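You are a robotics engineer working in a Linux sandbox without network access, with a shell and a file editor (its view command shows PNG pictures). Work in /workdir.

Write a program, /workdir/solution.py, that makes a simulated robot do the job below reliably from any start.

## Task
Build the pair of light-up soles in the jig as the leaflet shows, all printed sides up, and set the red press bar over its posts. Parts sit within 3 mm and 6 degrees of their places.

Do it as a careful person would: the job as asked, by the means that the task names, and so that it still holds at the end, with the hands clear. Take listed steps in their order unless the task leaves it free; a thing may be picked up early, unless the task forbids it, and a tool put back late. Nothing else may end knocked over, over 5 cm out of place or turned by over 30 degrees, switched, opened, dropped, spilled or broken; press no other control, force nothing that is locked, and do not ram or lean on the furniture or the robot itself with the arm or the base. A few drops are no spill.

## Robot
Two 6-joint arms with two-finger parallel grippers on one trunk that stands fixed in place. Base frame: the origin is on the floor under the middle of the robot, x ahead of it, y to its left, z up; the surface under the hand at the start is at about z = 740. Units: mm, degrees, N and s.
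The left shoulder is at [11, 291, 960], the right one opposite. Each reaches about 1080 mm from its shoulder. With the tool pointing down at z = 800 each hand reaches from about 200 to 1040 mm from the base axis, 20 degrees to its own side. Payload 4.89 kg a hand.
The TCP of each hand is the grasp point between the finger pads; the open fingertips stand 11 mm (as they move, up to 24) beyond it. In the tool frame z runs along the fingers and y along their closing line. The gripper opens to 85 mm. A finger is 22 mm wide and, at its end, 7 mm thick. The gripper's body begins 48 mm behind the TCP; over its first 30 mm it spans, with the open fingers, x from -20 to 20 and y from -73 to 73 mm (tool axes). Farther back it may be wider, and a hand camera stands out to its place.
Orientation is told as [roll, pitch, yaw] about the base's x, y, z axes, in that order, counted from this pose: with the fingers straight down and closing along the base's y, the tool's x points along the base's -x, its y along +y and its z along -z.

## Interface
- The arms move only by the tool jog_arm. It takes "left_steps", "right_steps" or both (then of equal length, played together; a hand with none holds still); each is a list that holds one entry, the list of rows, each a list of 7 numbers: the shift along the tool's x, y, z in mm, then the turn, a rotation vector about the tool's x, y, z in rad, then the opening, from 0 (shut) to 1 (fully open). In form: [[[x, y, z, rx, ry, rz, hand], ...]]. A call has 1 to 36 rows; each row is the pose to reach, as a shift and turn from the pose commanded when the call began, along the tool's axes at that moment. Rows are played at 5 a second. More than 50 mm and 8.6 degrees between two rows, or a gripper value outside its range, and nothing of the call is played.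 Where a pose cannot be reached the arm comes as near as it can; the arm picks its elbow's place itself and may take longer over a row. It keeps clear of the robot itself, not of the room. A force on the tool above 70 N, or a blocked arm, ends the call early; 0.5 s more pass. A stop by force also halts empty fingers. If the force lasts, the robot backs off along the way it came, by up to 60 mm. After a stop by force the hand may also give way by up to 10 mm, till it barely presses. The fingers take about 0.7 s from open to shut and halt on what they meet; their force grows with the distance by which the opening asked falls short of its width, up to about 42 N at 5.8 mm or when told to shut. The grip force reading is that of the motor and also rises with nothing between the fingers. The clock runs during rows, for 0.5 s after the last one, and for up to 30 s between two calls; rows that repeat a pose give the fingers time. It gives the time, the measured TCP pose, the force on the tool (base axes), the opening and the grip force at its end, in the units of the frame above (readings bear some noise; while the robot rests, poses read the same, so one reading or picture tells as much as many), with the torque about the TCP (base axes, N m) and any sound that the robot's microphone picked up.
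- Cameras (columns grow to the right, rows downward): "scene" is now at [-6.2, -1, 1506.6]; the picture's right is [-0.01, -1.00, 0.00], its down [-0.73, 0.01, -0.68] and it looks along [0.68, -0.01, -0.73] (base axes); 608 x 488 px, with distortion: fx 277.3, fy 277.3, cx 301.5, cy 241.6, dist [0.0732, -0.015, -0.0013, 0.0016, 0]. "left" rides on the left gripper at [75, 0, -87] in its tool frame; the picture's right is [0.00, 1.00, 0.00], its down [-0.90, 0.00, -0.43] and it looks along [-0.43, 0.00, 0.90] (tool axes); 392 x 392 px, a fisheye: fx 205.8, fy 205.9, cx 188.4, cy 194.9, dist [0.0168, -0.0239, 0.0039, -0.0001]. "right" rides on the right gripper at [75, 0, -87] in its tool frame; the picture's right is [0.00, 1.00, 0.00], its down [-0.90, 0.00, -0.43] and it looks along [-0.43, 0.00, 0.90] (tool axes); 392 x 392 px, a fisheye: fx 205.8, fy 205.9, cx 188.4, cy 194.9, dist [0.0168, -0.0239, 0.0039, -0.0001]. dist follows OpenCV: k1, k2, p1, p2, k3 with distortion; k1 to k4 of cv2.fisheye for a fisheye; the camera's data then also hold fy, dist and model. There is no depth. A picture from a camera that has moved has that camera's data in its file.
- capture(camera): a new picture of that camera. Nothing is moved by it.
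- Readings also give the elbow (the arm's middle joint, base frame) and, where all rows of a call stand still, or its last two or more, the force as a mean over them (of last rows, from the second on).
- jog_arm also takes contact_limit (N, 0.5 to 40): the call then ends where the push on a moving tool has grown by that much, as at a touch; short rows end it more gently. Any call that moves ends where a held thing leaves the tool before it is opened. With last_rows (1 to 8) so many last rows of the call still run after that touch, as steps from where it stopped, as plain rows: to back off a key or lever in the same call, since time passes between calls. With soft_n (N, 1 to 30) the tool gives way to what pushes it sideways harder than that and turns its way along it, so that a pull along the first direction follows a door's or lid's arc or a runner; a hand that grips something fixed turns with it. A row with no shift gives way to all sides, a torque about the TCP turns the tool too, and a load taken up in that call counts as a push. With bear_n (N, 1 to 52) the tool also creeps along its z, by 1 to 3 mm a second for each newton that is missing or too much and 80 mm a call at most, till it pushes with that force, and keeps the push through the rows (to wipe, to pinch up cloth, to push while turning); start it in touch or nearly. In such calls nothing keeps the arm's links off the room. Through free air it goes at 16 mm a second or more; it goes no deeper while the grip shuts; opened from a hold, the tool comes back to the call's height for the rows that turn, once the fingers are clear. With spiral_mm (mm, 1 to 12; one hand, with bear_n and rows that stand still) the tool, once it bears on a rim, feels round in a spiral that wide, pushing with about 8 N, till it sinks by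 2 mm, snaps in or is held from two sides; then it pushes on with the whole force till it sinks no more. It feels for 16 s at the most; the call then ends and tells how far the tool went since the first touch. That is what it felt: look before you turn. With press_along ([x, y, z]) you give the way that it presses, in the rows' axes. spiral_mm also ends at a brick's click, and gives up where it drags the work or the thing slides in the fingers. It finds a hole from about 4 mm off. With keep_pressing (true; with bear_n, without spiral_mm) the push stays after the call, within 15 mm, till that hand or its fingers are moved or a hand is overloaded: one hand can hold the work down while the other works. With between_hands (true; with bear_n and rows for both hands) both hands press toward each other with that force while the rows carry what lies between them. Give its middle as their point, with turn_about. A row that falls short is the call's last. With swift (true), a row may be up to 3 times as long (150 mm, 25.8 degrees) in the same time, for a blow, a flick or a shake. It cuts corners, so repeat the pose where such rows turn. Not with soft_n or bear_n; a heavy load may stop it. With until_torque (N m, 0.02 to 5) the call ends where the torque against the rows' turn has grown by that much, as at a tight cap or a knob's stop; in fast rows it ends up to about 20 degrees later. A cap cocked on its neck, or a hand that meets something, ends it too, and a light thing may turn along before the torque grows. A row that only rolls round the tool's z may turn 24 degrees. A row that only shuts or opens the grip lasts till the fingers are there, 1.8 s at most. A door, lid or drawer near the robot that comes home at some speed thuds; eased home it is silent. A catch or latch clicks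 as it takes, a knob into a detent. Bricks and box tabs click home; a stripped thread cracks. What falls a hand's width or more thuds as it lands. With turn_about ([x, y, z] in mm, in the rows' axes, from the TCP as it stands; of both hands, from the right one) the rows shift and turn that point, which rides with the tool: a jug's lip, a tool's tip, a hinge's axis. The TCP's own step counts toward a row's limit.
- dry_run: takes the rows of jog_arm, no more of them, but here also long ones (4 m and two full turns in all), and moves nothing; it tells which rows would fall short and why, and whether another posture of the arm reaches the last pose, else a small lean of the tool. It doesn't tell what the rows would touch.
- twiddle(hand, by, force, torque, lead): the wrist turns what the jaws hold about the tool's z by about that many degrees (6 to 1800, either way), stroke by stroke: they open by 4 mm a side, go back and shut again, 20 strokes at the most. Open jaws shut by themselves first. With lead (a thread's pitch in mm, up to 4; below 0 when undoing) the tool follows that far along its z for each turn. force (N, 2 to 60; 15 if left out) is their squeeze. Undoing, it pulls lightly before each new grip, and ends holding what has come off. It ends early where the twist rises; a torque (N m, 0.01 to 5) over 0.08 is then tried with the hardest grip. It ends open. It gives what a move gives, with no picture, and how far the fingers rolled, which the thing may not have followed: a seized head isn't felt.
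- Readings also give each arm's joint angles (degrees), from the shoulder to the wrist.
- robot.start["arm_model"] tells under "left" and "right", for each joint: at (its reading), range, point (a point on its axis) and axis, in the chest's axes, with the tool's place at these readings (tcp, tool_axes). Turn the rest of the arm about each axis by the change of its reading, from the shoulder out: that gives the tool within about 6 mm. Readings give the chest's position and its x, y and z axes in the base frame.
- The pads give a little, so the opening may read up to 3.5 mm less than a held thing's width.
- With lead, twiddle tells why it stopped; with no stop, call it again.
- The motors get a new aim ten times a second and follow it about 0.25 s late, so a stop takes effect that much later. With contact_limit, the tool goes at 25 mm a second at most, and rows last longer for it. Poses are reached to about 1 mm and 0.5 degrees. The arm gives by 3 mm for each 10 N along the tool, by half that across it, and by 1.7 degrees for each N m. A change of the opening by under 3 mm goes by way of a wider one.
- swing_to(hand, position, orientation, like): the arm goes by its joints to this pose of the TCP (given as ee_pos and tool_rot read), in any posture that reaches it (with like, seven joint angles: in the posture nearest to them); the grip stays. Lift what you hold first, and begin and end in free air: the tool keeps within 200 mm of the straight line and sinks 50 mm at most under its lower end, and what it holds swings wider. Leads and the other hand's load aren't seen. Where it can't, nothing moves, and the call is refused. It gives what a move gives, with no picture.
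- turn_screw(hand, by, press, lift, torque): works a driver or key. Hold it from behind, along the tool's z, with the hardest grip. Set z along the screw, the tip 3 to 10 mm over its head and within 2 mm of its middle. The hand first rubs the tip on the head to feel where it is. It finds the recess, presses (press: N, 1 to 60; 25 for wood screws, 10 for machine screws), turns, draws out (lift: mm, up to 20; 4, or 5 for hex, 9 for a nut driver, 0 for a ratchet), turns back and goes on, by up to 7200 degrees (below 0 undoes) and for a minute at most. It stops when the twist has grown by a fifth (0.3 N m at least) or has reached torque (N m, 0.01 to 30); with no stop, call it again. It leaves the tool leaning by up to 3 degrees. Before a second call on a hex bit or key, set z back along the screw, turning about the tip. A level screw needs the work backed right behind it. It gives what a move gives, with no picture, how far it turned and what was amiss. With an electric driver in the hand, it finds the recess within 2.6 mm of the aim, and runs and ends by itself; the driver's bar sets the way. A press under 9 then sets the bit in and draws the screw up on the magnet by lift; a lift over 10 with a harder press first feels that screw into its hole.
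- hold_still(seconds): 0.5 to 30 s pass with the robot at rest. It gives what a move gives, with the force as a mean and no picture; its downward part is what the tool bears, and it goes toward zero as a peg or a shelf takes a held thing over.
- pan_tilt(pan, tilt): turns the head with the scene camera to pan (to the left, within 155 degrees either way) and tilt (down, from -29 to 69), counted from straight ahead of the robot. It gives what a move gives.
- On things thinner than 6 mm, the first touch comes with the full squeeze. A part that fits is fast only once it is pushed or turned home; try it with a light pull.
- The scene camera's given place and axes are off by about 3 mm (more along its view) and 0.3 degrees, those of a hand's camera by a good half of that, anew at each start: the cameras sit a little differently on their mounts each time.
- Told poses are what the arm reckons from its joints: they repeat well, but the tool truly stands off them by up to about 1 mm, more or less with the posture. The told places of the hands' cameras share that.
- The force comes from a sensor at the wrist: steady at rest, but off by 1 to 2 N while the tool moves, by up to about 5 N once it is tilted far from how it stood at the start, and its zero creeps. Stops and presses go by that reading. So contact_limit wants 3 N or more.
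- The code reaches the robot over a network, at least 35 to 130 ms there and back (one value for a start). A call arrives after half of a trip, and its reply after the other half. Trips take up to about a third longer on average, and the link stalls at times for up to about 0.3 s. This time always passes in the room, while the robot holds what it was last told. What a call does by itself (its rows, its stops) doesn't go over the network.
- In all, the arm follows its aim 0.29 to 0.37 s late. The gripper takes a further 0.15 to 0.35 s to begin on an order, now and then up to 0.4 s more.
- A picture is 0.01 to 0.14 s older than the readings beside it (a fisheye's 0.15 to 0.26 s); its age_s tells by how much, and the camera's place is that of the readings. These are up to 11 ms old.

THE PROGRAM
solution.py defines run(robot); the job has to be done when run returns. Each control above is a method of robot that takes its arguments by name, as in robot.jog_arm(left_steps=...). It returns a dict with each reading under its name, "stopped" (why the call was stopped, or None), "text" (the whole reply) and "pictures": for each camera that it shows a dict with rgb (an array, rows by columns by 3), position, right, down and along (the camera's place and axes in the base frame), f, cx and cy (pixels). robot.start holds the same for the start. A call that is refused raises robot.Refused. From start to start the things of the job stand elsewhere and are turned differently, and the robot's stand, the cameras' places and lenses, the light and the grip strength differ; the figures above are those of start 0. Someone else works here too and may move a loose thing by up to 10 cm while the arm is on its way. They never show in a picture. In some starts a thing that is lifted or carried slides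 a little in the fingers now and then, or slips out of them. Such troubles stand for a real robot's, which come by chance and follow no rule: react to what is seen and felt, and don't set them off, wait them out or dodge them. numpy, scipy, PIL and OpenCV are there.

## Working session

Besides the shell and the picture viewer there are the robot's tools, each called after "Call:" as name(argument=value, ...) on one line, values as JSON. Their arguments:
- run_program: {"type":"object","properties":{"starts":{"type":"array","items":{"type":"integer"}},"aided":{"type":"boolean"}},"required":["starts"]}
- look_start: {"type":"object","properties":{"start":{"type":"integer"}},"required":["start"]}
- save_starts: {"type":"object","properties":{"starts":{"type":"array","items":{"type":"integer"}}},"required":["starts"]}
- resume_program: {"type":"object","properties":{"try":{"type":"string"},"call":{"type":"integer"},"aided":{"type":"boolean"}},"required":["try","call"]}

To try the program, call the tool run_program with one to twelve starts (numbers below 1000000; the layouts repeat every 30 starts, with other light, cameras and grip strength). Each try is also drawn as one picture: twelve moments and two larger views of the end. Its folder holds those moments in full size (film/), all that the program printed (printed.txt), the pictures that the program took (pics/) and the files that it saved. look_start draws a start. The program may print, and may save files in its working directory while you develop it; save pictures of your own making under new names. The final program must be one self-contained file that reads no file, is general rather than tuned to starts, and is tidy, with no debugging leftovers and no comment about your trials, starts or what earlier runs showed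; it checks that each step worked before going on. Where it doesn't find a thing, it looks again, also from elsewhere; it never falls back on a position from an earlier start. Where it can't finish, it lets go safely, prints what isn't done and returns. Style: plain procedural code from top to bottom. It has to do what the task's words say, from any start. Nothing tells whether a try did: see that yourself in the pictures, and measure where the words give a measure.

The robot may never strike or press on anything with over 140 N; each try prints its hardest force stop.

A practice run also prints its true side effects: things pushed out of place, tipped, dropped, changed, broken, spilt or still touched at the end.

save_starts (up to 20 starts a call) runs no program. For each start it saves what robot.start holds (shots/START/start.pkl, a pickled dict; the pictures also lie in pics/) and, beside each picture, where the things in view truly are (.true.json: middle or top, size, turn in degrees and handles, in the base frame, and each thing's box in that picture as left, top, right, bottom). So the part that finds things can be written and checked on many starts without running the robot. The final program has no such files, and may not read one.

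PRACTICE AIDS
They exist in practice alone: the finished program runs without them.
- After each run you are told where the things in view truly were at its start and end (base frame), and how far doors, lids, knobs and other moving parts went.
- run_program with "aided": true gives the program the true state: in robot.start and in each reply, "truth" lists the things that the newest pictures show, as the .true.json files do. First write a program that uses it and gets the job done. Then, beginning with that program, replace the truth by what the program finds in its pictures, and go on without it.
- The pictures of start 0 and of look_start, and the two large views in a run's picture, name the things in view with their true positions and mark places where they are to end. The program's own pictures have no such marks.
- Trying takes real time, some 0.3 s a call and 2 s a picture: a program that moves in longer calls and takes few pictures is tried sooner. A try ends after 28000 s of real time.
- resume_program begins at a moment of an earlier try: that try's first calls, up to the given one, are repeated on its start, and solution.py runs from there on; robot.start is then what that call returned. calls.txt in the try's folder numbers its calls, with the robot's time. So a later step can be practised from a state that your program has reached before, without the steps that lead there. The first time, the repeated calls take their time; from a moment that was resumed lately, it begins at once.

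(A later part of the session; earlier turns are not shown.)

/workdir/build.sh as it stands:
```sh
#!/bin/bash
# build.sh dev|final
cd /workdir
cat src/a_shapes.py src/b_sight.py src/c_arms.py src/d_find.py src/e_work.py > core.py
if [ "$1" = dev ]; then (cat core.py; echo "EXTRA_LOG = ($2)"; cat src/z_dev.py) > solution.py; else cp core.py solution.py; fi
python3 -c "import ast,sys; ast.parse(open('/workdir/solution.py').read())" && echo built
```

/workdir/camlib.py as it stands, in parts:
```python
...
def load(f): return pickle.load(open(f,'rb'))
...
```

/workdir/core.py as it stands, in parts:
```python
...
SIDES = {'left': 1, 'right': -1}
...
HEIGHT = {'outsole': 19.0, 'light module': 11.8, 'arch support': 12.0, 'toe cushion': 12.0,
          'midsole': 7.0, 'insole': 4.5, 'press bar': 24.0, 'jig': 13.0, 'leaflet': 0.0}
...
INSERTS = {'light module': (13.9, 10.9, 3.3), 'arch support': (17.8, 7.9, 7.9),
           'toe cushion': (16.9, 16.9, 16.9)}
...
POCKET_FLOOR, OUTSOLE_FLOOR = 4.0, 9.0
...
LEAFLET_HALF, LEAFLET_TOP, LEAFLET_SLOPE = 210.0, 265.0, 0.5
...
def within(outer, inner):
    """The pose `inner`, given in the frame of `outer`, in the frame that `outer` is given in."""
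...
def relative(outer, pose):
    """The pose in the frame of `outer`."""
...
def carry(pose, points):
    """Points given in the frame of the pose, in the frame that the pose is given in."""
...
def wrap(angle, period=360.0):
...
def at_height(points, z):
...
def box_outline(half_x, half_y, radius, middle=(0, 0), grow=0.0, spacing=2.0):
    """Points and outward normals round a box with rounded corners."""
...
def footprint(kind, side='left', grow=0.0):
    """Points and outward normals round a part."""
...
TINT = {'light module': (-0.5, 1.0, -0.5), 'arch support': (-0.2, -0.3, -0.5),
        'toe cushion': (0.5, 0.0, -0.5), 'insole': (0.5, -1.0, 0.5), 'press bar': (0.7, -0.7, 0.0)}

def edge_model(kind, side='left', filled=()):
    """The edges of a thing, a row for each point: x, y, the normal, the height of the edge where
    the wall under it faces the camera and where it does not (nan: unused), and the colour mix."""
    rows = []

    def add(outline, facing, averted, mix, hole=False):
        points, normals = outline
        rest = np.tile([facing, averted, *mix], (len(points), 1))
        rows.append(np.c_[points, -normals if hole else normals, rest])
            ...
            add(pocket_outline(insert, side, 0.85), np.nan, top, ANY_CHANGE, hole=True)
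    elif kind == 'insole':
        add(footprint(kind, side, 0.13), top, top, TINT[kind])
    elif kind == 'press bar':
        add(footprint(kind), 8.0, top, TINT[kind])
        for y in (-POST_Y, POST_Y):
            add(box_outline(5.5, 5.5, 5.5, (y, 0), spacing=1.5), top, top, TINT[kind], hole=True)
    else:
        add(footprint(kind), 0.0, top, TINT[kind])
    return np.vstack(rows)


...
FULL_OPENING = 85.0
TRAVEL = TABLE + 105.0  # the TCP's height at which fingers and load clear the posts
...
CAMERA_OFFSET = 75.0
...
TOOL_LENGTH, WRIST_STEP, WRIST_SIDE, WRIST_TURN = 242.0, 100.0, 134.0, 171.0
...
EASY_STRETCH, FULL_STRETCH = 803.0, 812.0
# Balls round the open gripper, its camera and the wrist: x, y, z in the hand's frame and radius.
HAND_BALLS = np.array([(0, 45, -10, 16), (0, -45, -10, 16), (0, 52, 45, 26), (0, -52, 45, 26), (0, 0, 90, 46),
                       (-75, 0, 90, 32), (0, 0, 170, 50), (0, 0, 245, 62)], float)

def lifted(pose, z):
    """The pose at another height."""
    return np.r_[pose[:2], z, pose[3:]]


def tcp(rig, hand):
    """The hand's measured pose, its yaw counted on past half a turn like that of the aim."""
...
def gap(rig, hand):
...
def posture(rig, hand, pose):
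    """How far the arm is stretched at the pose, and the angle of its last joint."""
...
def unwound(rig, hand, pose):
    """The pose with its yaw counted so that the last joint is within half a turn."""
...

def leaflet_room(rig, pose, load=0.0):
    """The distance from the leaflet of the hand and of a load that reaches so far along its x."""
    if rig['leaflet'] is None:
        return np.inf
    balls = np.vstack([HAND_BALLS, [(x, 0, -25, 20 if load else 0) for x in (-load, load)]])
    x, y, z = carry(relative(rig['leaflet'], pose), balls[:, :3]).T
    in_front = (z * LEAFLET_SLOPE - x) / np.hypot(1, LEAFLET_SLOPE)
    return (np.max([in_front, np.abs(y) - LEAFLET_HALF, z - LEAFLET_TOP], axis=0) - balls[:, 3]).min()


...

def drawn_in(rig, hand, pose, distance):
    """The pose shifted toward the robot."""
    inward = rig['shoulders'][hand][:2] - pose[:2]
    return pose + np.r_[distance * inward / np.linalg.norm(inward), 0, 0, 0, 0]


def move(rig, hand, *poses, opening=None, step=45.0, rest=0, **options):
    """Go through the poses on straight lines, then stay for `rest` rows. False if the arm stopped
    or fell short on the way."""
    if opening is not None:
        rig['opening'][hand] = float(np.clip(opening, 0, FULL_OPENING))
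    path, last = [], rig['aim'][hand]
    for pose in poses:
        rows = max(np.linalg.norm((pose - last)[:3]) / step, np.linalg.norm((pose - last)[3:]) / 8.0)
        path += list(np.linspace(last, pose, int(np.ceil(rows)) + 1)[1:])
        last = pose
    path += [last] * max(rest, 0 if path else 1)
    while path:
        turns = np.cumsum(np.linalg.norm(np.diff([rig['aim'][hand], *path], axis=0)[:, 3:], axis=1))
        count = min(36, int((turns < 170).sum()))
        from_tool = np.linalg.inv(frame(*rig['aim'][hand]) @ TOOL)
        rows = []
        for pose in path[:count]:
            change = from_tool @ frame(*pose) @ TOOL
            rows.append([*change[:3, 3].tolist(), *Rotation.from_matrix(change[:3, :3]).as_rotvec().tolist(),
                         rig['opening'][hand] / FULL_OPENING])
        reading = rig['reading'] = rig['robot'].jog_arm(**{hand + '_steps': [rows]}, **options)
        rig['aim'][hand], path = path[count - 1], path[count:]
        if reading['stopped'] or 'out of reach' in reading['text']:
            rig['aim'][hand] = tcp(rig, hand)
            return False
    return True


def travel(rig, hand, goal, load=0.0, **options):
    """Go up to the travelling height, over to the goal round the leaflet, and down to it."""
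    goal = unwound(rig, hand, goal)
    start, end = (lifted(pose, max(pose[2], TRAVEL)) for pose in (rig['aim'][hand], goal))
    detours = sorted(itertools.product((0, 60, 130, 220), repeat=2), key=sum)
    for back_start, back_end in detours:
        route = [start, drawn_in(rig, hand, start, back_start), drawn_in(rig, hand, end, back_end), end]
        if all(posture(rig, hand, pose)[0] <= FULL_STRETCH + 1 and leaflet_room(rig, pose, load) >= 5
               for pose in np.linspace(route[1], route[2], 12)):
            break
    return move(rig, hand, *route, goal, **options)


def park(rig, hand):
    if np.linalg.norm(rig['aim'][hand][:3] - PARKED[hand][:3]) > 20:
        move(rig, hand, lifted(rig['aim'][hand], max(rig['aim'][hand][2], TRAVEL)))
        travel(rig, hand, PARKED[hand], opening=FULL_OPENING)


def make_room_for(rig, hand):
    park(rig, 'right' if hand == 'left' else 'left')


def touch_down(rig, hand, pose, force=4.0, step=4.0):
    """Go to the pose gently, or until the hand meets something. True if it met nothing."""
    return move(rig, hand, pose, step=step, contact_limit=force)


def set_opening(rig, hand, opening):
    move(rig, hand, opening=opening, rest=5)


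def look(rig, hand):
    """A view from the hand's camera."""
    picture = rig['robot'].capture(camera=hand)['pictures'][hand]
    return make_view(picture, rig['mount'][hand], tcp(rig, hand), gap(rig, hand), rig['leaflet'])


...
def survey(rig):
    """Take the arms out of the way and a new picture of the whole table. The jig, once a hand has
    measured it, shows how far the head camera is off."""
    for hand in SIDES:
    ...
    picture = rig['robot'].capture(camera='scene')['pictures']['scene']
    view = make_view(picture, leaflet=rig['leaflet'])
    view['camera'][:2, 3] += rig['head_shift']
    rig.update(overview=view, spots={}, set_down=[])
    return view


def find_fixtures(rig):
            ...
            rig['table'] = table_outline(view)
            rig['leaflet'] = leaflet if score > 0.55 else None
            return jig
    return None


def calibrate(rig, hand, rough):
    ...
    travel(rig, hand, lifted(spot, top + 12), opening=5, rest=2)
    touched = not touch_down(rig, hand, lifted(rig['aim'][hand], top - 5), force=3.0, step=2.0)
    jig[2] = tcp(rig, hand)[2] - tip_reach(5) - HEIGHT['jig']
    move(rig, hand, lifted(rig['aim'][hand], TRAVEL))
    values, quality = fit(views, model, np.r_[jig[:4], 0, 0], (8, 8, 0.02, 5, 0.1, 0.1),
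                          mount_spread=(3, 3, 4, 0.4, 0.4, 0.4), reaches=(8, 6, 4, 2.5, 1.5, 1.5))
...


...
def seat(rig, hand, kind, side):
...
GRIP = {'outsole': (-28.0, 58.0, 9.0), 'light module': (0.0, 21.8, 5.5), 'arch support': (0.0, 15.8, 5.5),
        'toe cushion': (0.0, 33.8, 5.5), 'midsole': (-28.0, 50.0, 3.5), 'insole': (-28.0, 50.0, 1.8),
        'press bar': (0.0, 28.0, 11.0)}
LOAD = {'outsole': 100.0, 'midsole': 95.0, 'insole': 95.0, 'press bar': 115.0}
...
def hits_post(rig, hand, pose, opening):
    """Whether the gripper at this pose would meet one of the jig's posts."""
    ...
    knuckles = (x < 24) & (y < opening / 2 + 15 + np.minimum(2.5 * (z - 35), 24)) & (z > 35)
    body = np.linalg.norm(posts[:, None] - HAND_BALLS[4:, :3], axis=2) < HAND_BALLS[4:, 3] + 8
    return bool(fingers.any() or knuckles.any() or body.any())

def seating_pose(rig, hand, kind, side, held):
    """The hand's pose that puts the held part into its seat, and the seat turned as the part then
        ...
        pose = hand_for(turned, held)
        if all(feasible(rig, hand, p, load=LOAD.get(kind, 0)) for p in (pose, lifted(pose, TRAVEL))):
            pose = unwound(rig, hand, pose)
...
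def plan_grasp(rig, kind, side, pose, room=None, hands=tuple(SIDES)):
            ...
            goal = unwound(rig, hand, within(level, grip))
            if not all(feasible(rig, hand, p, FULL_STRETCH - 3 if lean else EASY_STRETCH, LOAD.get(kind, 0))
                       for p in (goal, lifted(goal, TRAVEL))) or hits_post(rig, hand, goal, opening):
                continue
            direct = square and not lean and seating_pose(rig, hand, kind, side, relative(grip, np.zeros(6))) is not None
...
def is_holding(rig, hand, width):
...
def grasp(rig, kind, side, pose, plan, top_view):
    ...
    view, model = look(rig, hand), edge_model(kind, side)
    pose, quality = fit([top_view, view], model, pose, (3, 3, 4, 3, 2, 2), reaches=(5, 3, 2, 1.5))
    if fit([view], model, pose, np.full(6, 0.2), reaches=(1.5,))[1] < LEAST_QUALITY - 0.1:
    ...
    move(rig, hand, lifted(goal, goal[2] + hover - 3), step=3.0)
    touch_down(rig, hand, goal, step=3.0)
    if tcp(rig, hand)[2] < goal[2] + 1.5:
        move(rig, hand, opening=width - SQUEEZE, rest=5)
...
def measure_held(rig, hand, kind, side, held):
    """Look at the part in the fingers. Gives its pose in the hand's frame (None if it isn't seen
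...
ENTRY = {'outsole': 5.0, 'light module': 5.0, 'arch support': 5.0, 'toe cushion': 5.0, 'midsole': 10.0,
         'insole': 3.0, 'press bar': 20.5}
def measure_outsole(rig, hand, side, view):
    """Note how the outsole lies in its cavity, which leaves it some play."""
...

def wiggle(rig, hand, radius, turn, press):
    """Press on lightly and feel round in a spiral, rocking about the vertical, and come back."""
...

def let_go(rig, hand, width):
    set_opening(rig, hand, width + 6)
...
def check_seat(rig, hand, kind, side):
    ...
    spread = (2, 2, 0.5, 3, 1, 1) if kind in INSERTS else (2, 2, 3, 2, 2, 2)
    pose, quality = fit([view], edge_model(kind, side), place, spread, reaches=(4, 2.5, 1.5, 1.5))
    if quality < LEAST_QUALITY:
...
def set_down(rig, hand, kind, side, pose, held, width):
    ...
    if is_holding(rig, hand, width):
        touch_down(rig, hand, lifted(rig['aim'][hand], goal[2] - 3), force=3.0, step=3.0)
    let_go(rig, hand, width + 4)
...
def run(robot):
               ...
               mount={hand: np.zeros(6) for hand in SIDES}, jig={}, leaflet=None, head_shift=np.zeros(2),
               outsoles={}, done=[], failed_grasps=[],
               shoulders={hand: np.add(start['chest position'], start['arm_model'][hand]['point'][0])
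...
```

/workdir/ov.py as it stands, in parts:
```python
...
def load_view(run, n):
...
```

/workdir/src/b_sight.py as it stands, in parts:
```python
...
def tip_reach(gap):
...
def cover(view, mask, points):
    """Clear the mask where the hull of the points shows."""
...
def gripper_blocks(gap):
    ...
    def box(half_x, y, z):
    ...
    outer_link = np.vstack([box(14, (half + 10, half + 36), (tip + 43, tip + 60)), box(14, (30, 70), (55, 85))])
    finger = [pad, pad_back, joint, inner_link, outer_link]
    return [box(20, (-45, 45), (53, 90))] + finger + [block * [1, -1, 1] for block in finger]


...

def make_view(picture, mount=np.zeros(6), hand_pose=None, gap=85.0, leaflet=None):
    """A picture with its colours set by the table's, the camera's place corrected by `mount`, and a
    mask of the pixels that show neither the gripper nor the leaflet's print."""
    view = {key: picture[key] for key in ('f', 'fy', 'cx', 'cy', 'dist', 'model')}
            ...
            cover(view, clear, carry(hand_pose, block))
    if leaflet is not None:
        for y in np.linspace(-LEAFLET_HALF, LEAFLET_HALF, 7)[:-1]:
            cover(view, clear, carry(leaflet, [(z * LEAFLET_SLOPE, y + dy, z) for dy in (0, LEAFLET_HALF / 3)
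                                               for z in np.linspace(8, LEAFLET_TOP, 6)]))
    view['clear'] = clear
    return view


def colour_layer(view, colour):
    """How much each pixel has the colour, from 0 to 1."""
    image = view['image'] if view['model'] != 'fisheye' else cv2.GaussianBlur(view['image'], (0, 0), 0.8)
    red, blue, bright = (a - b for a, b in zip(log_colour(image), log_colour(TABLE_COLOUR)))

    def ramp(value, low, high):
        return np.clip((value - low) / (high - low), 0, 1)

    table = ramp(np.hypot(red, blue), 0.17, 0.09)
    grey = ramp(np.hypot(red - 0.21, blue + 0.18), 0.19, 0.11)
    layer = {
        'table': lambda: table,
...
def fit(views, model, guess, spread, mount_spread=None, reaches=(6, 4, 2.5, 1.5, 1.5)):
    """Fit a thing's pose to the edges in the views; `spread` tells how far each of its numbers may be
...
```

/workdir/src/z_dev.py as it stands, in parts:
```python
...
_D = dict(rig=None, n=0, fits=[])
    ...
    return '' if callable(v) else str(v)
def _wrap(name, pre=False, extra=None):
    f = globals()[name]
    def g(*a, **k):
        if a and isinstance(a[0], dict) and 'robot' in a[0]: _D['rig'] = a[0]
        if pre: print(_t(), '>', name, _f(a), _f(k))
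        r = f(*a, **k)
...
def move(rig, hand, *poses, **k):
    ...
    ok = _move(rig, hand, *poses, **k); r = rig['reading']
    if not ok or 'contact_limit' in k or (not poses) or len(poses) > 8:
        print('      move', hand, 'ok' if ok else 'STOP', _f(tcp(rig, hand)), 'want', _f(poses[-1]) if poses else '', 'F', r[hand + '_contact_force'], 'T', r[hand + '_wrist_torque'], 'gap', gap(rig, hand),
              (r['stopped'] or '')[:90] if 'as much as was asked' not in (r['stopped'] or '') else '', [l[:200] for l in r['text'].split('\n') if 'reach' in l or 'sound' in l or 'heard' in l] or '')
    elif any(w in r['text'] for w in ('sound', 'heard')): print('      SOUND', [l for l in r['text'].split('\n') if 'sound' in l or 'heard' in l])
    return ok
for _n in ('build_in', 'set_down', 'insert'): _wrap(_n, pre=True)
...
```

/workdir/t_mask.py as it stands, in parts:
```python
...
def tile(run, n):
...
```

View /workdir/v/m.png

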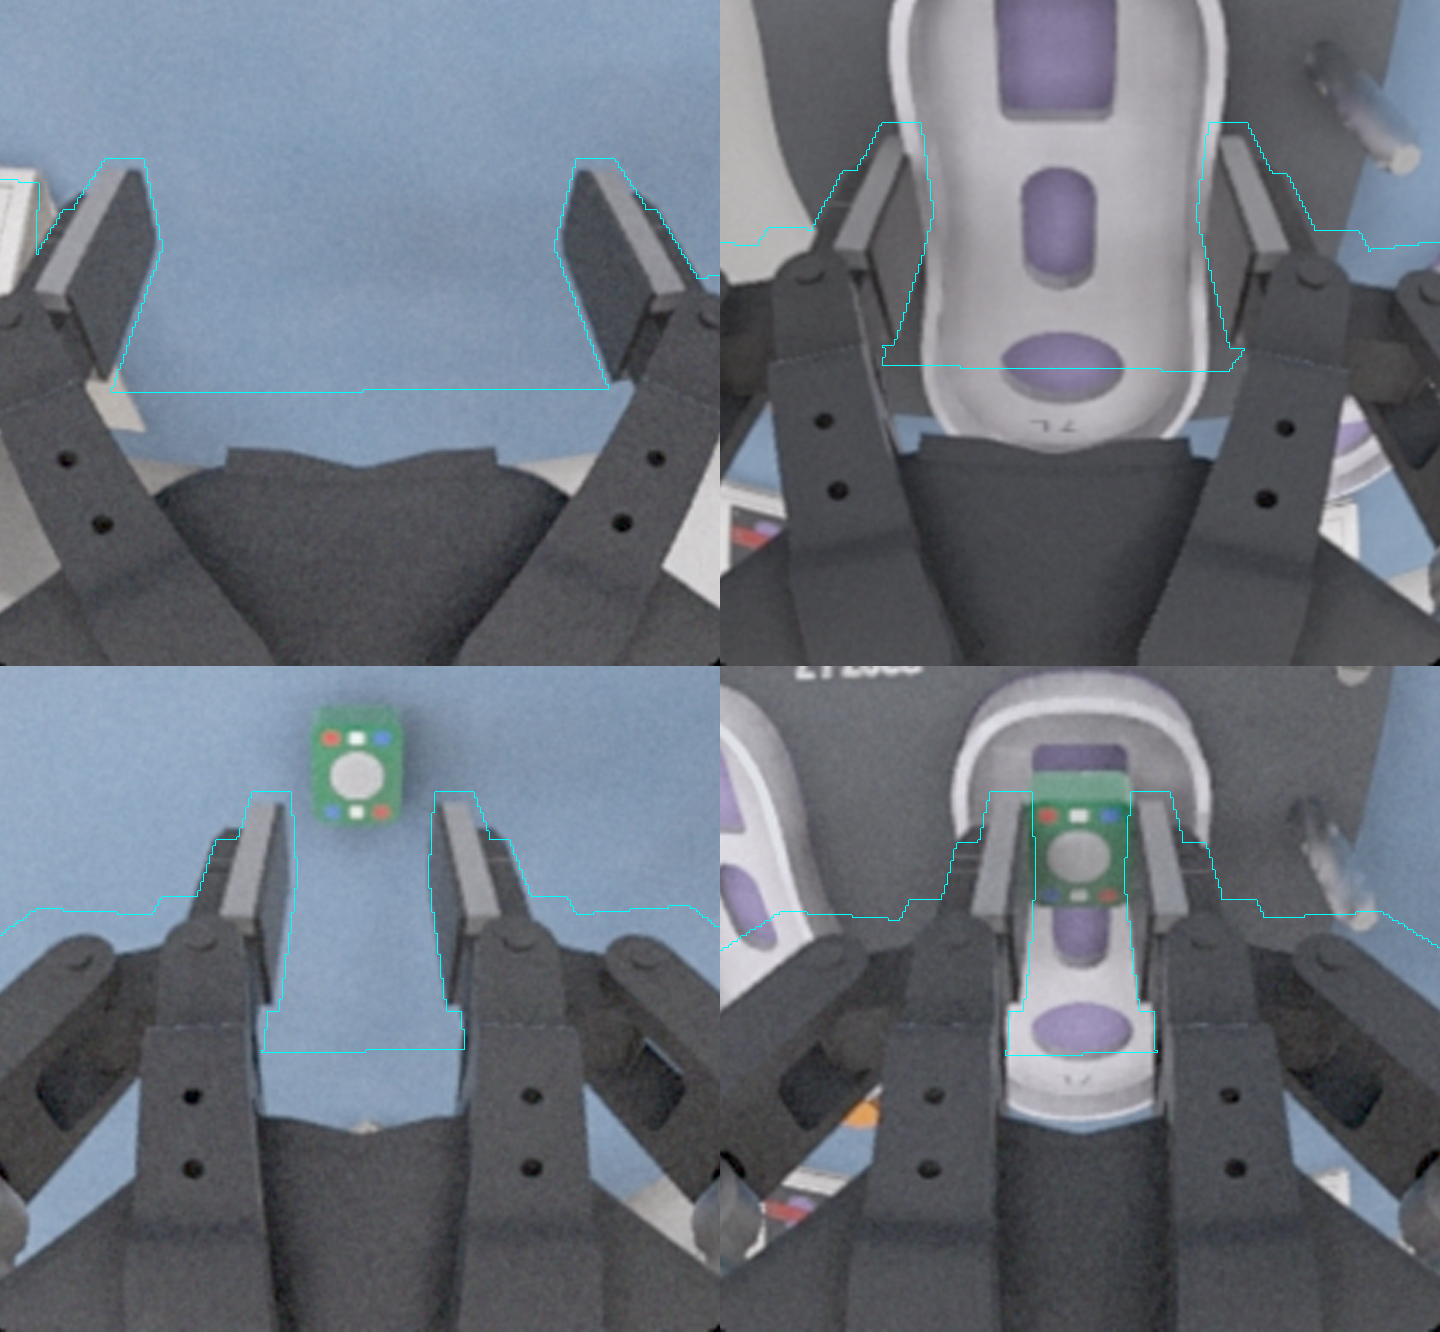

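```bash
cd /workdir; python3 - <<'EOF'
s=open('src/b_sight.py').read()
s=s.replace('''    finger = [pad, pad_back, joint, inner_link, outer_link]
    return [box(20, (-45, 45), (53, 90))] + finger + [block * [1, -1, 1] for block in finger]
''','''    one_side = [pad, pad_back, joint, inner_link, outer_link, box(20, (0, 22), (54, 90)), box(20, (22, 45), (57, 90))]
    return one_side + [block * [1, -1, 1] for block in one_side]
''')
open('src/b_sight.py','w').write(s)
EOF
./build.sh dev; cat > t_disc.py <<'EOF'
import pickle, numpy as np, core as C, ov
np.set_printoptions(precision=2, suppress=True, linewidth=200)
run='runs/006_start0'
fits=pickle.load(open(run+'/fits.pkl','rb'))
for ns in ([18,19],[20,21],[25,26]):
    f=[f for f in fits if [v[0] for v in f[0]]==ns][0]
    views=[ov.load_view(run,n)[0] for n in ns]
    g=f[5][0].copy(); g[4:]=0
    m=C.edge_model('light module')
    p,q=C.fit(views,m,g,(3,3,3,3,.01,.01),reaches=(3,2,1.5,1.5)); print('outline',p,q)
    for r in (6.5,6.75,7,7.25):
        pts,nn=C.box_outline(r,r,r,spacing=1.5)
        d=np.c_[pts,nn,np.tile([11.8,11.8,.5,0,.5],(len(pts),1))]
        p2,q=C.fit(views,d,p,(3,3,3,.01,.01,.01),reaches=(3,2,1.5,1.5)); print('  disc',r,p2-p,round(q,2))
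EOF
python3 t_disc.py
cat > src/x_ins.py <<'EOF'
np.set_printoptions(precision=2, suppress=True, linewidth=220)
def run(robot):
    start = robot.start
    rig = dict(robot=robot, reading=start, aim={}, opening={'left': 14.8, 'right': 85}, leaflet=None)
    for hand in SIDES: rig['aim'][hand] = tcp(rig, hand)
    h = 'left'
    P = np.array([610.0, 102.2, 790, -0.6, -0.3, 0])
    def sync(p):
        rig['reading'] = robot.swing_to(hand=h, position=p[:3].tolist(), orientation=p[:2:-1].tolist(), like=rig['reading']['left_joint angles'])
        rig['aim'][h] = p.copy()
    def say(tag):
        r = rig['reading']
        print(tag, tcp(rig, h) - lifted(P, 781.3), r[h + '_contact_force'], r[h + '_wrist_torque'], round(r['t'], 1), [l for l in r['text'].split('\n') if not l.startswith(('left', 'right', 'chest', 'head', 't:'))])
    for off in ((0, 0, 0), (0.6, 0, 0), (-0.6, 0, 0), (1.2, 0, 0), (-1.2, 0, 0), (0, 0.8, 0), (0, -0.8, 0), (2, -1.5, 0), (0, 0, 3)):
        p = P + [off[0], off[1], 0, off[2], 0, 0]
        sync(lifted(p, 795))
        move(rig, h, lifted(p, 788.5), step=3., rest=1)
        say(f'--- {off} hover')
        touch_down(rig, h, lifted(p, 779), force=6, step=1.5)
        say('touch')
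        if tcp(rig, h)[2] > 783:
            rig['reading'] = robot.jog_arm(left_steps=[[[0,0,0,0,0,0,14.8/85]] * 3], bear_n=10, spiral_mm=3)
            say('spiral')
        rig['aim'][h] = tcp(rig, h)
        move(rig, h, lifted(rig['aim'][h], 795), step=3.)
    pic = robot.capture(camera=h)
    for i in range(12): print('.' * 200)
EOF
cat core.py src/x_ins.py > solution.py; sed -n 93,96p runs/006_start0/calls.txt
```

```text
built
outline [837.89  73.32 740.45  71.1    0.    -0.  ] 0.7390564434563904
  disc 6.5 [-0.19  0.08  0.16 -0.    0.   -0.  ] 0.89
  disc 6.75 [ 0.01  0.   -0.35  0.    0.    0.  ] 0.85
  disc 7 [ 0.44 -0.13 -1.53  0.    0.    0.  ] 0.63
  disc 7.25 [ 0.93 -0.23 -2.85  0.    0.    0.  ] 0.47
outline [508.98  79.58 740.3    0.24   0.     0.  ] 0.8069508698826006
  disc 6.5 [ 0.11 -0.05 -0.73 -0.   -0.    0.  ] 0.93
  disc 6.75 [ 0.2  -0.04 -1.    0.    0.    0.  ] 0.9
  disc 7 [ 0.42 -0.03 -1.72  0.    0.    0.  ] 0.6
  disc 7.25 [ 0.7   0.01 -2.74  0.    0.   -0.  ] 0.4
outline [768.08 394.61 741.32 131.51   0.    -0.  ] 0.8516992052812704
  disc 6.5 [ 0.07 -0.09 -0.82 -0.    0.   -0.  ] 0.94
  disc 6.75 [ 0.17 -0.14 -1.1   0.   -0.    0.  ] 0.85
  disc 7 [ 0.37 -0.27 -2.    0.   -0.    0.  ] 0.57
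  disc 7.25 [ 0.68 -0.41 -3.05  0.   -0.    0.  ] 0.4
93 168.2 s capture
94 170.2 s jog_arm
95 170.2 s capture
96 171.3 s jog_arm
```

Call:
resume_program(try="006_start0", call=94)

```text
start 0: the program ran to its end; ended at 304 s after 46 calls; force stops 0; side effects: sole light l is still touched; picture: runs/008_start0/film.png
truly, at the start (base frame, mm): left outsole middle [746.0, -147.0, 749.0], turned -100.0 degrees; light module middle [838.0, 73.0, 746.0], turned 161.0 degrees; arch support middle [765.0, -350.0, 746.0], turned -150.0 degrees; toe cushion middle [782.0, -6.0, 746.0], turned -85.0 degrees; left midsole middle [574.0, 403.0, 759.0], turned -109.0 degrees; left insole middle [639.0, -348.0, 758.0], turned -95.0 degrees; right outsole middle [767.0, 232.0, 749.0], turned -112.0 degrees; light module middle [769.0, 394.0, 746.0], turned -139.0 degrees; arch support middle [927.0, -232.0, 746.0], turned 124.0 degrees; toe cushion middle [942.0, -307.0, 746.0], turned -72.0 degrees; right midsole middle [644.0, -255.0, 759.0], turned -92.0 degrees; right insole middle [602.0, 492.0, 758.0], turned -106.0 degrees; press bar middle [699.0, -503.0, 752.0], turned -34.0 degrees; wooden rest middle [639.0, -301.0, 748.0], turned -93.0 degrees
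truly, at the end (base frame, mm): left outsole middle [665.0, 103.0, 757.0], turned -90.0 degrees; light module middle [610.0, 102.0, 771.0], turned 92.0 degrees; arch support middle [765.0, -350.0, 746.0], turned -150.0 degrees; toe cushion middle [782.0, -6.0, 746.0], turned -85.0 degrees; left midsole middle [574.0, 403.0, 759.0], turned -109.0 degrees; left insole middle [639.0, -348.0, 758.0], turned -95.0 degrees; right outsole middle [665.0, -3.0, 757.0], turned -90.0 degrees; light module middle [769.0, 394.0, 746.0], turned -139.0 degrees; arch support middle [927.0, -232.0, 746.0], turned 124.0 degrees; toe cushion middle [942.0, -307.0, 746.0], turned -72.0 degrees; right midsole middle [644.0, -255.0, 759.0], turned -92.0 degrees; right insole middle [602.0, 492.0, 758.0], turned -106.0 degrees; press bar middle [699.0, -503.0, 752.0], turned -34.0 degrees; wooden rest middle [585.0, 448.0, 748.0], turned -108.0 degrees; leaflet middle [989.0, 50.0, 873.0], turned -90.0 degrees; wooden rest middle [639.0, -301.0, 748.0], turned -93.0 degrees
nd bears again, or is held from two sides; the commanded pose is now the measured one']
........................................................................................................................................................................................................
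........................................................................................................................................................................................................
........................................................................................................................................................................................................
........................................................................................................................................................................................................
........................................................................................................................................................................................................
........................................................................................................................................................................................................
........................................................................................................................................................................................................
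........................................................................................................................................................................................................
........................................................................................................................................................................................................
........................................................................................................................................................................................................
........................................................................................................................................................................................................
........................................................................................................................................................................................................
```

```bash
cd /workdir; d=$(ls -d runs/* | tail -1); echo $d; grep -v '^\.\.\.' $d/printed.txt | sed 's/the force on the tool changed by as much as was asked; the commanded pose now lies on the row.s line, as far along as the tool got//' | cut -c1-400
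```

```text
runs/008_start0
--- (0, 0, 0) hover [ 0.   0.   7.1 -0.2 -0.2 -0.1] [0.3, -0.1, 0.5] [0.0, 0.03, 0.01] 172.6 []
touch [ 0.1  0.3  4.6 -0.2 -0.2 -0.1] [0.3, 0.3, 1.0] [0.02, 0.04, 0.01] 174.2 ["stopped in row 6 (left hand): "]
spiral [-0.7 -0.8  0.9  0.1  0.   0.9] [0.1, 1.5, 1.4] [0.0, 0.03, 0.04] 182.0 ['the left tool went since the first touch: [-0.7, -1.0, 0.2]', 'stopped in row 3 (left hand): it sank and bears again, or is held from two sides; the commanded pose is now the measured one']
--- (0.6, 0, 0) hover [ 0.5  0.   7.1  0.  -0.2  0. ] [0.3, -0.4, 0.5] [0.06, 0.05, 0.0] 186.0 []
touch [ 0.6  0.   5.6  0.1 -0.2  0. ] [0.4, 0.0, 1.3] [-0.01, 0.02, 0.0] 187.6 ["stopped in row 5 (left hand): "]
spiral [ 1.2  0.   0.8  1.   1.3 -0.2] [-1.6, -0.5, 1.3] [-0.02, 0.02, 0.03] 199.5 ['the left tool went since the first touch: [0.4, 0.1, -4.5]', 'stopped in row 3 (left hand): it sank and bears again, or is held from two sides; the commanded pose is now the measured one']
--- (-0.6, 0, 0) hover [-0.8 -0.1  7.2 -0.1  0.1  0. ] [0.2, -0.2, 0.6] [0.03, 0.03, 0.01] 203.6 []
touch [-0.4 -0.1  4.6 -0.1  0.1  0. ] [0.5, -0.5, 1.2] [0.03, 0.01, 0.01] 205.2 ["stopped in row 6 (left hand): "]
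spiral [-0.7 -0.7  0.9  0.2  0.   0.9] [0.6, 1.3, 1.6] [0.03, 0.08, 0.04] 212.9 ['the left tool went since the first touch: [-0.5, -0.7, 0.2]', 'stopped in row 3 (left hand): it sank and bears again, or is held from two sides; the commanded pose is now the measured one']
--- (1.2, 0, 0) hover [ 1.   0.   7.   0.1 -0.1  0. ] [0.2, -0.4, 0.4] [0.05, 0.02, 0.0] 217.0 []
touch [ 0.9 -0.3  5.5  0.1 -0.2  0. ] [0.2, -0.2, 0.9] [0.02, 0.02, 0.01] 218.6 ["stopped in row 5 (left hand): "]
spiral [1.  0.  0.9 0.8 1.2 0. ] [-0.9, -0.1, 1.4] [-0.04, 0.06, 0.02] 231.1 ['the left tool went since the first touch: [0.1, 0.1, -4.6]', 'stopped in row 3 (left hand): it sank and bears again, or is held from two sides; the commanded pose is now the measured one']
--- (-1.2, 0, 0) hover [-1.3 -0.2  7.8  0.3  0.2  0.2] [0.2, -0.1, 0.7] [0.02, 0.03, 0.0] 235.2 []
touch [-1.  -0.3  5.9  0.3  0.2  0.2] [0.5, -0.3, 0.8] [0.03, 0.05, 0.01] 236.8 ["stopped in row 5 (left hand): "]
spiral [ 0.   1.1  0.6  0.4  0.5 -0.2] [-0.1, -0.3, 2.5] [0.0, 0.02, 0.01] 242.0 ['the left tool went since the first touch: [0.9, 1.3, -5.0]', 'stopped in row 3 (left hand): it sank and bears again, or is held from two sides; the commanded pose is now the measured one']
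--- (0, 0.8, 0) hover [-0.2  0.9  7.1 -0.2 -0.1 -0.1] [0.3, 0.0, 0.6] [0.01, 0.04, 0.01] 246.1 []
touch [-0.4  0.9  4.  -0.2  0.  -0.1] [0.4, -0.1, 0.5] [0.01, 0.06, 0.01] 247.7 ["stopped in row 6 (left hand): "]
spiral [-0.3 -1.   0.9  1.   0.4  0.5] [-0.3, 0.7, 1.4] [0.01, 0.06, 0.01] 254.7 ['the left tool went since the first touch: [0.2, -1.8, 0.1]', 'stopped in row 3 (left hand): it sank and bears again, or is held from two sides; the commanded pose is now the measured one']
--- (0, -0.8, 0) hover [-0.1 -1.   6.7  0.  -0.1  0.1] [0.4, -0.4, 0.5] [0.07, 0.05, 0.0] 258.7 []
touch [ 0.  -0.8  4.7  0.  -0.1  0.1] [0.6, 0.3, 0.8] [0.04, 0.01, 0.02] 260.4 ["stopped in row 6 (left hand): "]
spiral [-0.3 -1.2  0.8  0.9  0.7  0.9] [-0.4, 1.7, 1.4] [0.01, -0.01, -0.02] 270.4 ['the left tool went since the first touch: [-0.1, -0.2, -3.9]', 'stopped in row 3 (left hand): it sank and bears again, or is held from two sides; the commanded pose is now the measured one']
--- (2, -1.5, 0) hover [ 2.  -1.3  7.5  0.   0.   0.1] [0.1, 0.2, 0.7] [-0.03, 0.01, 0.0] 274.4 []
touch [ 2.  -1.4  5.5  0.   0.   0.1] [0.3, 0.1, 1.3] [-0.02, 0.02, 0.0] 276.0 ["stopped in row 5 (left hand): "]
spiral [ 1.2 -0.4  0.8  1.3  1.5 -0.1] [-0.9, -0.2, 2.2] [-0.03, 0.0, 0.03] 288.4 ['the left tool went since the first touch: [-0.7, 1.1, -4.6]', 'stopped in row 3 (left hand): it sank and bears again, or is held from two sides; the commanded pose is now the measured one']
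--- (0, 0, 3) hover [ 0.5 -0.1  7.3  2.9  0.   0.2] [0.4, -0.2, 0.6] [0.04, 0.05, 0.01] 292.5 []
touch [ 0.4 -0.5  4.8  2.9  0.   0.1] [-0.2, -0.4, 0.7] [0.04, 0.01, 0.0] 294.2 ["stopped in row 6 (left hand): "]
spiral [-1.3  0.7  1.   2.1 -0.6 -0.9] [1.4, -1.5, 0.7] [0.01, 0.08, -0.01] 302.7 ['the left tool went since the first touch: [-1.7, 1.1, -3.6]', 'stopped in row 3 (left hand): it sank and bears again, or is held from two sides; the commanded pose is now the measured one']
```

```bash
cd /workdir; python3 - <<'EOF'
def sub(path, old, new, count=1):
    s = open(path).read()
    assert s.count(old) >= 1, (path, old)
    open(path, 'w').write(s.replace(old, new) if count == 0 else s.replace(old, new, count))
def between(path, a, b, new):
    s = open(path).read()
    i = s.index(a); j = s.index(b, i) if b else len(s)
    open(path, 'w').write(s[:i] + new + s[j:])
A, B, Cc, D, E = ['src/' + n for n in ('a_shapes.py', 'b_sight.py', 'c_arms.py', 'd_find.py', 'e_work.py')]
sub(A, "def edge_model(kind, side='left', filled=()):", "def edge_model(kind, side='left', filled=(), seated=False):")
sub(A, """    else:
        add(footprint(kind), 0.0, top, TINT[kind])
""", """    else:
        add(footprint(kind), OUTSOLE_FLOOR - POCKET_FLOOR if seated else 0.0, top, TINT[kind])
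        if kind == 'light module':
            add(box_outline(6.45, 6.45, 6.45, spacing=1.5), top, top, (0.5, 0.0, 0.5))
""")
sub(B, "def make_view(picture, mount=np.zeros(6), hand_pose=None, gap=85.0, leaflet=None):", "def make_view(picture, mount=np.zeros(6), hand_pose=None, gap=85.0):")
sub(B, "mask of the pixels that show neither the gripper nor the leaflet's print.", "mask of the pixels that don't show the gripper.")
between(B, "    if leaflet is not None:\n        for y in", "def colour_layer", '''    view['clear'] = clear
    return view


def hide_leaflet(view, leaflet):
    """Mask the leaflet, whose print shows the parts too."""
    if leaflet is not None:
        for y in np.linspace(-LEAFLET_HALF, LEAFLET_HALF, 7)[:-1]:
            strip = [(z * LEAFLET_SLOPE, y + dy, z) for dy in (0, LEAFLET_HALF / 3)
                     for z in np.linspace(8, LEAFLET_TOP, 6)]
            cover(view, view['clear'], carry(leaflet, strip))
    return view


''')
between(Cc, "# Balls round the open", "def lifted", '''

def hand_balls(opening=FULL_OPENING, load=0.0):
    """Balls (x, y, z, radius in the hand's frame) round the gripper's body, the camera, the wrist,
    the fingers, and a load that reaches so far along x."""
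    balls = [(0, 0, 90, 46), (-CAMERA_OFFSET, 0, 90, 32), (0, 0, 170, 50), (0, 0, 245, 62)]
    for s in (1, -1):
        balls += [(0, s * (opening / 2 + 2), 4 - tip_reach(opening), 14), (0, s * (opening / 4 + 32), 45, 26),
                  (s * load, 0, -25, 20 if load else 0)]
    return np.array(balls, float)


OPEN_HAND = hand_balls()


''')
between(Cc, "def leaflet_room", "def drawn_in", '''def leaflet_room(rig, pose, balls):
    """The distance of the hand from the leaflet."""
    if rig['leaflet'] is None:
        return np.inf
    x, y, z = carry(relative(rig['leaflet'], pose), balls[:, :3]).T
    in_front = (z * LEAFLET_SLOPE - x) / np.hypot(1, LEAFLET_SLOPE)
    return (np.max([in_front, np.abs(y) - LEAFLET_HALF, z - LEAFLET_TOP], axis=0) - balls[:, 3]).min()


def feasible(rig, hand, pose, balls=OPEN_HAND, stretch=EASY_STRETCH, room=10.0):
    """Whether the arm reaches the pose, also from above, with the hand clear of the leaflet."""
    for point in (pose, lifted(pose, max(pose[2], TRAVEL))):
        length, turn = posture(rig, hand, point)
        if length > stretch or abs(wrap(turn)) > WRIST_TURN or leaflet_room(rig, point, balls) < room:
            return False
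    return True


''')
between(Cc, "        rig['aim'][hand], path = path[count - 1], path[count:]", "def park", '''        rig['aim'][hand], path = path[count - 1], path[count:]
        halted = bool(reading['stopped']) or 'out of reach' in reading['text']
        if halted or 'bear_n' in options:
            rig['aim'][hand] = tcp(rig, hand)
            rig['adrift'].add(hand)
        if halted:
            return False
    return True


def rise(rig, hand):
    """Go up to the travelling height. Rows count from the commanded pose, which a stop leaves only
    roughly known, so after a stop it is set anew."""
    if rig['aim'][hand][2] < TRAVEL - 1:
        move(rig, hand, lifted(rig['aim'][hand], TRAVEL))
    if hand in rig['adrift']:
        here = tcp(rig, hand)
        try:
            rig['reading'] = rig['robot'].swing_to(
                hand=hand, position=here[:3].tolist(), orientation=[here[5], here[4], wrap(here[3])],
                like=rig['reading'][hand + '_joint angles'])
            rig['aim'][hand] = here
        except rig['robot'].Refused:
            pass
        rig['adrift'].discard(hand)


def travel(rig, hand, goal, load=0.0, **options):
    """Go up to the travelling height, over to the goal round the leaflet, and down to it."""
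    if hand in rig['adrift']:
        rise(rig, hand)
    goal = unwound(rig, hand, goal)
    start, end = (lifted(pose, max(pose[2], TRAVEL)) for pose in (rig['aim'][hand], goal))
    balls = hand_balls(options.get('opening', gap(rig, hand)), load)
    for back_start, back_end in sorted(itertools.product((0, 60, 130, 220), repeat=2), key=sum):
        route = [start, drawn_in(rig, hand, start, back_start), drawn_in(rig, hand, end, back_end), end]
        if all(posture(rig, hand, pose)[0] <= FULL_STRETCH + 1 and leaflet_room(rig, pose, balls) >= 5
               for pose in np.linspace(route[1], route[2], 12)):
            break
    return move(rig, hand, *route, goal, **options)


''')
sub(Cc, "        move(rig, hand, lifted(rig['aim'][hand], max(rig['aim'][hand][2], TRAVEL)))\n", "        rise(rig, hand)\n")
between(Cc, "def touch_down", "def set_opening", '''def touch_down(rig, hand, z, force=4.0, step=4.0):
    """Go straight down to the height, or until the hand meets something. True if it met nothing."""
    goal = lifted(rig['aim'][hand], z)
    free = move(rig, hand, goal, step=step, contact_limit=force)
    if not free:
        rig['aim'][hand] = lifted(goal, tcp(rig, hand)[2])
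    return free


''')
sub(Cc, "    return make_view(picture, rig['mount'][hand], tcp(rig, hand), gap(rig, hand), rig['leaflet'])",
        "    return hide_leaflet(make_view(picture, rig['mount'][hand], tcp(rig, hand), gap(rig, hand)), rig['leaflet'])")
sub(D, "    view = make_view(picture, leaflet=rig['leaflet'])\n    view['camera'][:2, 3] += rig['head_shift']\n",
       "    view = make_view(picture)\n    view['camera'][:2, 3] += rig['head_shift']\n    hide_leaflet(view, rig['leaflet'])\n")
sub(D, "            rig['leaflet'] = leaflet if score > 0.55 else None\n", "            rig['leaflet'] = leaflet if score > 0.55 else None\n            hide_leaflet(view, rig['leaflet'])\n")
sub(D, "touch_down(rig, hand, lifted(rig['aim'][hand], top - 5), force=3.0, step=2.0)", "touch_down(rig, hand, top - 5, force=3.0, step=2.0)")
sub(D, "    move(rig, hand, lifted(rig['aim'][hand], TRAVEL))\n    values", "    rise(rig, hand)\n    values")
sub(E, "HAND_BALLS[4:, :3], axis=2) < HAND_BALLS[4:, 3] + 8", "OPEN_HAND[:4, :3], axis=2) < OPEN_HAND[:4, 3] + 8")
sub(E, "        if all(feasible(rig, hand, p, load=LOAD.get(kind, 0)) for p in (pose, lifted(pose, TRAVEL))):", "        if feasible(rig, hand, pose, hand_balls(GRIP[kind][1], LOAD.get(kind, 0))):")
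sub(E, """            if not all(feasible(rig, hand, p, FULL_STRETCH - 3 if lean else EASY_STRETCH, LOAD.get(kind, 0))
                       for p in (goal, lifted(goal, TRAVEL))) or hits_post(rig, hand, goal, opening):
""", """            if not feasible(rig, hand, goal, hand_balls(opening), FULL_STRETCH - 3 if lean else EASY_STRETCH) \\
                    or hits_post(rig, hand, goal, opening):
""")
sub(E, """            if all(feasible(rig, hand, p, EASY_STRETCH - 10, LOAD.get(kind, 0), 25) for p in (goal, lifted(goal, TRAVEL))) \\""",
       """            if feasible(rig, hand, goal, hand_balls(load=LOAD.get(kind, 0)), EASY_STRETCH - 10, 25) \\""")
sub(E, "touch_down(rig, hand, lifted(rig['aim'][hand], goal[2] - 3), force=3.0, step=3.0)", "touch_down(rig, hand, goal[2] - 3, force=3.0, step=3.0)")
sub(E, "    pose, quality = fit([top_view, view], model, pose, (3, 3, 4, 3, 2, 2), reaches=(5, 3, 2, 1.5))",
       "    tilt = 0.2 if kind not in ('midsole', 'insole') and np.abs(pose[4:]).max() < 1 else 2.0\n    pose, quality = fit([top_view, view], model, pose, (3, 3, 4, 3, tilt, tilt), reaches=(5, 3, 2, 1.5))")
sub(E, "    touch_down(rig, hand, goal, step=3.0)\n    if tcp(rig, hand)[2] < goal[2] + 1.5:", "    if touch_down(rig, hand, goal[2], step=3.0) or tcp(rig, hand)[2] < goal[2] + 1.0:")
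sub(E, "    move(rig, hand, lifted(rig['aim'][hand], TRAVEL))\n    return None", "    rise(rig, hand)\n    return None")
between(E, "def wiggle", "def let_go", '''def wiggle(rig, hand, radius, turn, force):
    """Bear down lightly and feel round in a spiral, rocking about the vertical, and come back."""
    middle = rig['aim'][hand]
    shares = np.r_[np.linspace(0.3, 1, 12), np.ones(6), 0.6, 0.3, 0, 0]
    angles = np.arange(len(shares)) * 2 * np.pi / 7.5
    move(rig, hand, *(middle + share * np.array([radius * np.cos(a), radius * np.sin(a), 0, turn * np.sin(0.6 * a), 0, 0])
                      for share, a in zip(shares, angles)), bear_n=force)


def insert(rig, kind, side, hand, held):
    """Bring the held part into its seat. True once it is as deep as the fingers let it go."""
    load = LOAD.get(kind, 0)
    width = GRIP[kind][1]
    for height in (ENTRY[kind] + 12, ENTRY[kind] + 4):
        seating = seating_pose(rig, hand, kind, side, held)
        if seating is None:
            return False
        goal = seating[0]
        if height > ENTRY[kind] + 4:
            travel(rig, hand, lifted(goal, goal[2] + height), load, rest=2)
        else:
            move(rig, hand, lifted(goal, goal[2] + height), step=3.0, rest=1)
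        if not is_holding(rig, hand, width):
            return False
        held, view = measure_held(rig, hand, kind, side, held)
        if held is None:
            return False
        if kind in INSERTS:
            outline = footprint(kind, grow=2.0)[0]
            cover(view, view['clear'], carry(within(tcp(rig, hand), held),
                                             np.vstack([at_height(outline, z) for z in (0, HEIGHT[kind])])))
            measure_outsole(rig, hand, side, view)
    goal, place = seating_pose(rig, hand, kind, side, held)
    tips = -tip_reach(width) - within(held, [GRIP[kind][0], 0, 0])[2]
    lowest = goal[2] + (0 if kind == 'press bar' else max(0.0, ENTRY[kind] - tips))
    move(rig, hand, lifted(goal, goal[2] + ENTRY[kind] + 1.5), rest=1)
    slack = min(1.5, (goal[2] + ENTRY[kind] - lowest) / 2)
    move(rig, hand, rest=5 + int(ENTRY[kind] / 3), bear_n=5.0)
    for attempt in range(3):
        if tcp(rig, hand)[2] < lowest + slack or not is_holding(rig, hand, width):
            break
        if attempt == 0:
            wiggle(rig, hand, 1.3, 0.6 if load else 1.5, 4.0)
        else:
            move(rig, hand, rest=3, bear_n=9.0, spiral_mm=3.0)
    print('      depth', tcp(rig, hand)[2] - lowest, 'slack', slack, 'goal', goal)
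    return tcp(rig, hand)[2] < lowest + slack


''')
sub(E, "fit([view], edge_model(kind, side), place, spread, reaches=(4, 2.5, 1.5, 1.5))", "fit([view], edge_model(kind, side, seated=True), place, spread, reaches=(4, 2.5, 1.5, 1.5))")
sub(E, "outsoles={}, done=[], failed_grasps=[],", "outsoles={}, done=[], failed_grasps=[], adrift=set(),")
Z = 'src/z_dev.py'
sub(Z, "if not ok or 'contact_limit' in k or (not poses) or len(poses) > 8:", "if not ok or 'contact_limit' in k or 'bear_n' in k or (not poses):")
sub(Z, "print('      move', hand,", "print('      move', hand, 'spiral' if 'spiral_mm' in k else 'bear' if 'bear_n' in k else 'touch' if 'contact_limit' in k else '',")
sub(Z, "[l[:200] for l in r['text'].split('\\n') if 'reach' in l or 'sound' in l or 'heard' in l] or ''", "_notes(r) or ''")
sub(Z, "    elif any(w in r['text'] for w in ('sound', 'heard')): print('      SOUND', [l for l in r['text'].split('\\n') if 'sound' in l or 'heard' in l])", "    elif _notes(r): print('      NOTE', _notes(r))")
sub(Z, "def _wrap(", "def _notes(r): return [l[:200] for l in r['text'].split('\\n') if l and not l.startswith(('left_', 'right_', 'left joints', 'right joints', 'chest', 'head pan', 't:', 'stopped in'))]\ndef _wrap(")
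sub(Z, "        if pre: print(", "        if pre and name == 'build_in': _pk.dump(({x: y for x, y in a[0].items() if x not in ('robot', 'reading')}, a[1:], _D['n']), open(f\"rig{_D['calls']}.pkl\", 'wb'))\n        if pre: print(")
EOF
cat > ed.py <<'EOF'
def sub(path, old, new, count=1):
    s = open(path).read()
    assert s.count(old) >= 1, (path, old)
    open(path, 'w').write(s.replace(old, new) if count == 0 else s.replace(old, new, count))
def between(path, a, b, new):
    s = open(path).read()
    i = s.index(a); j = s.index(b, i) if b else len(s)
    open(path, 'w').write(s[:i] + new + s[j:])
A, B, Cc, D, E, Z = ['src/' + n for n in ('a_shapes.py', 'b_sight.py', 'c_arms.py', 'd_find.py', 'e_work.py', 'z_dev.py')]
EOF
./build.sh dev; python3 -m pyflakes core.py 2>&1 | head; grep -n "HAND_BALLS" core.py
```

```text
built
python3.13: No module named pyflakes
```

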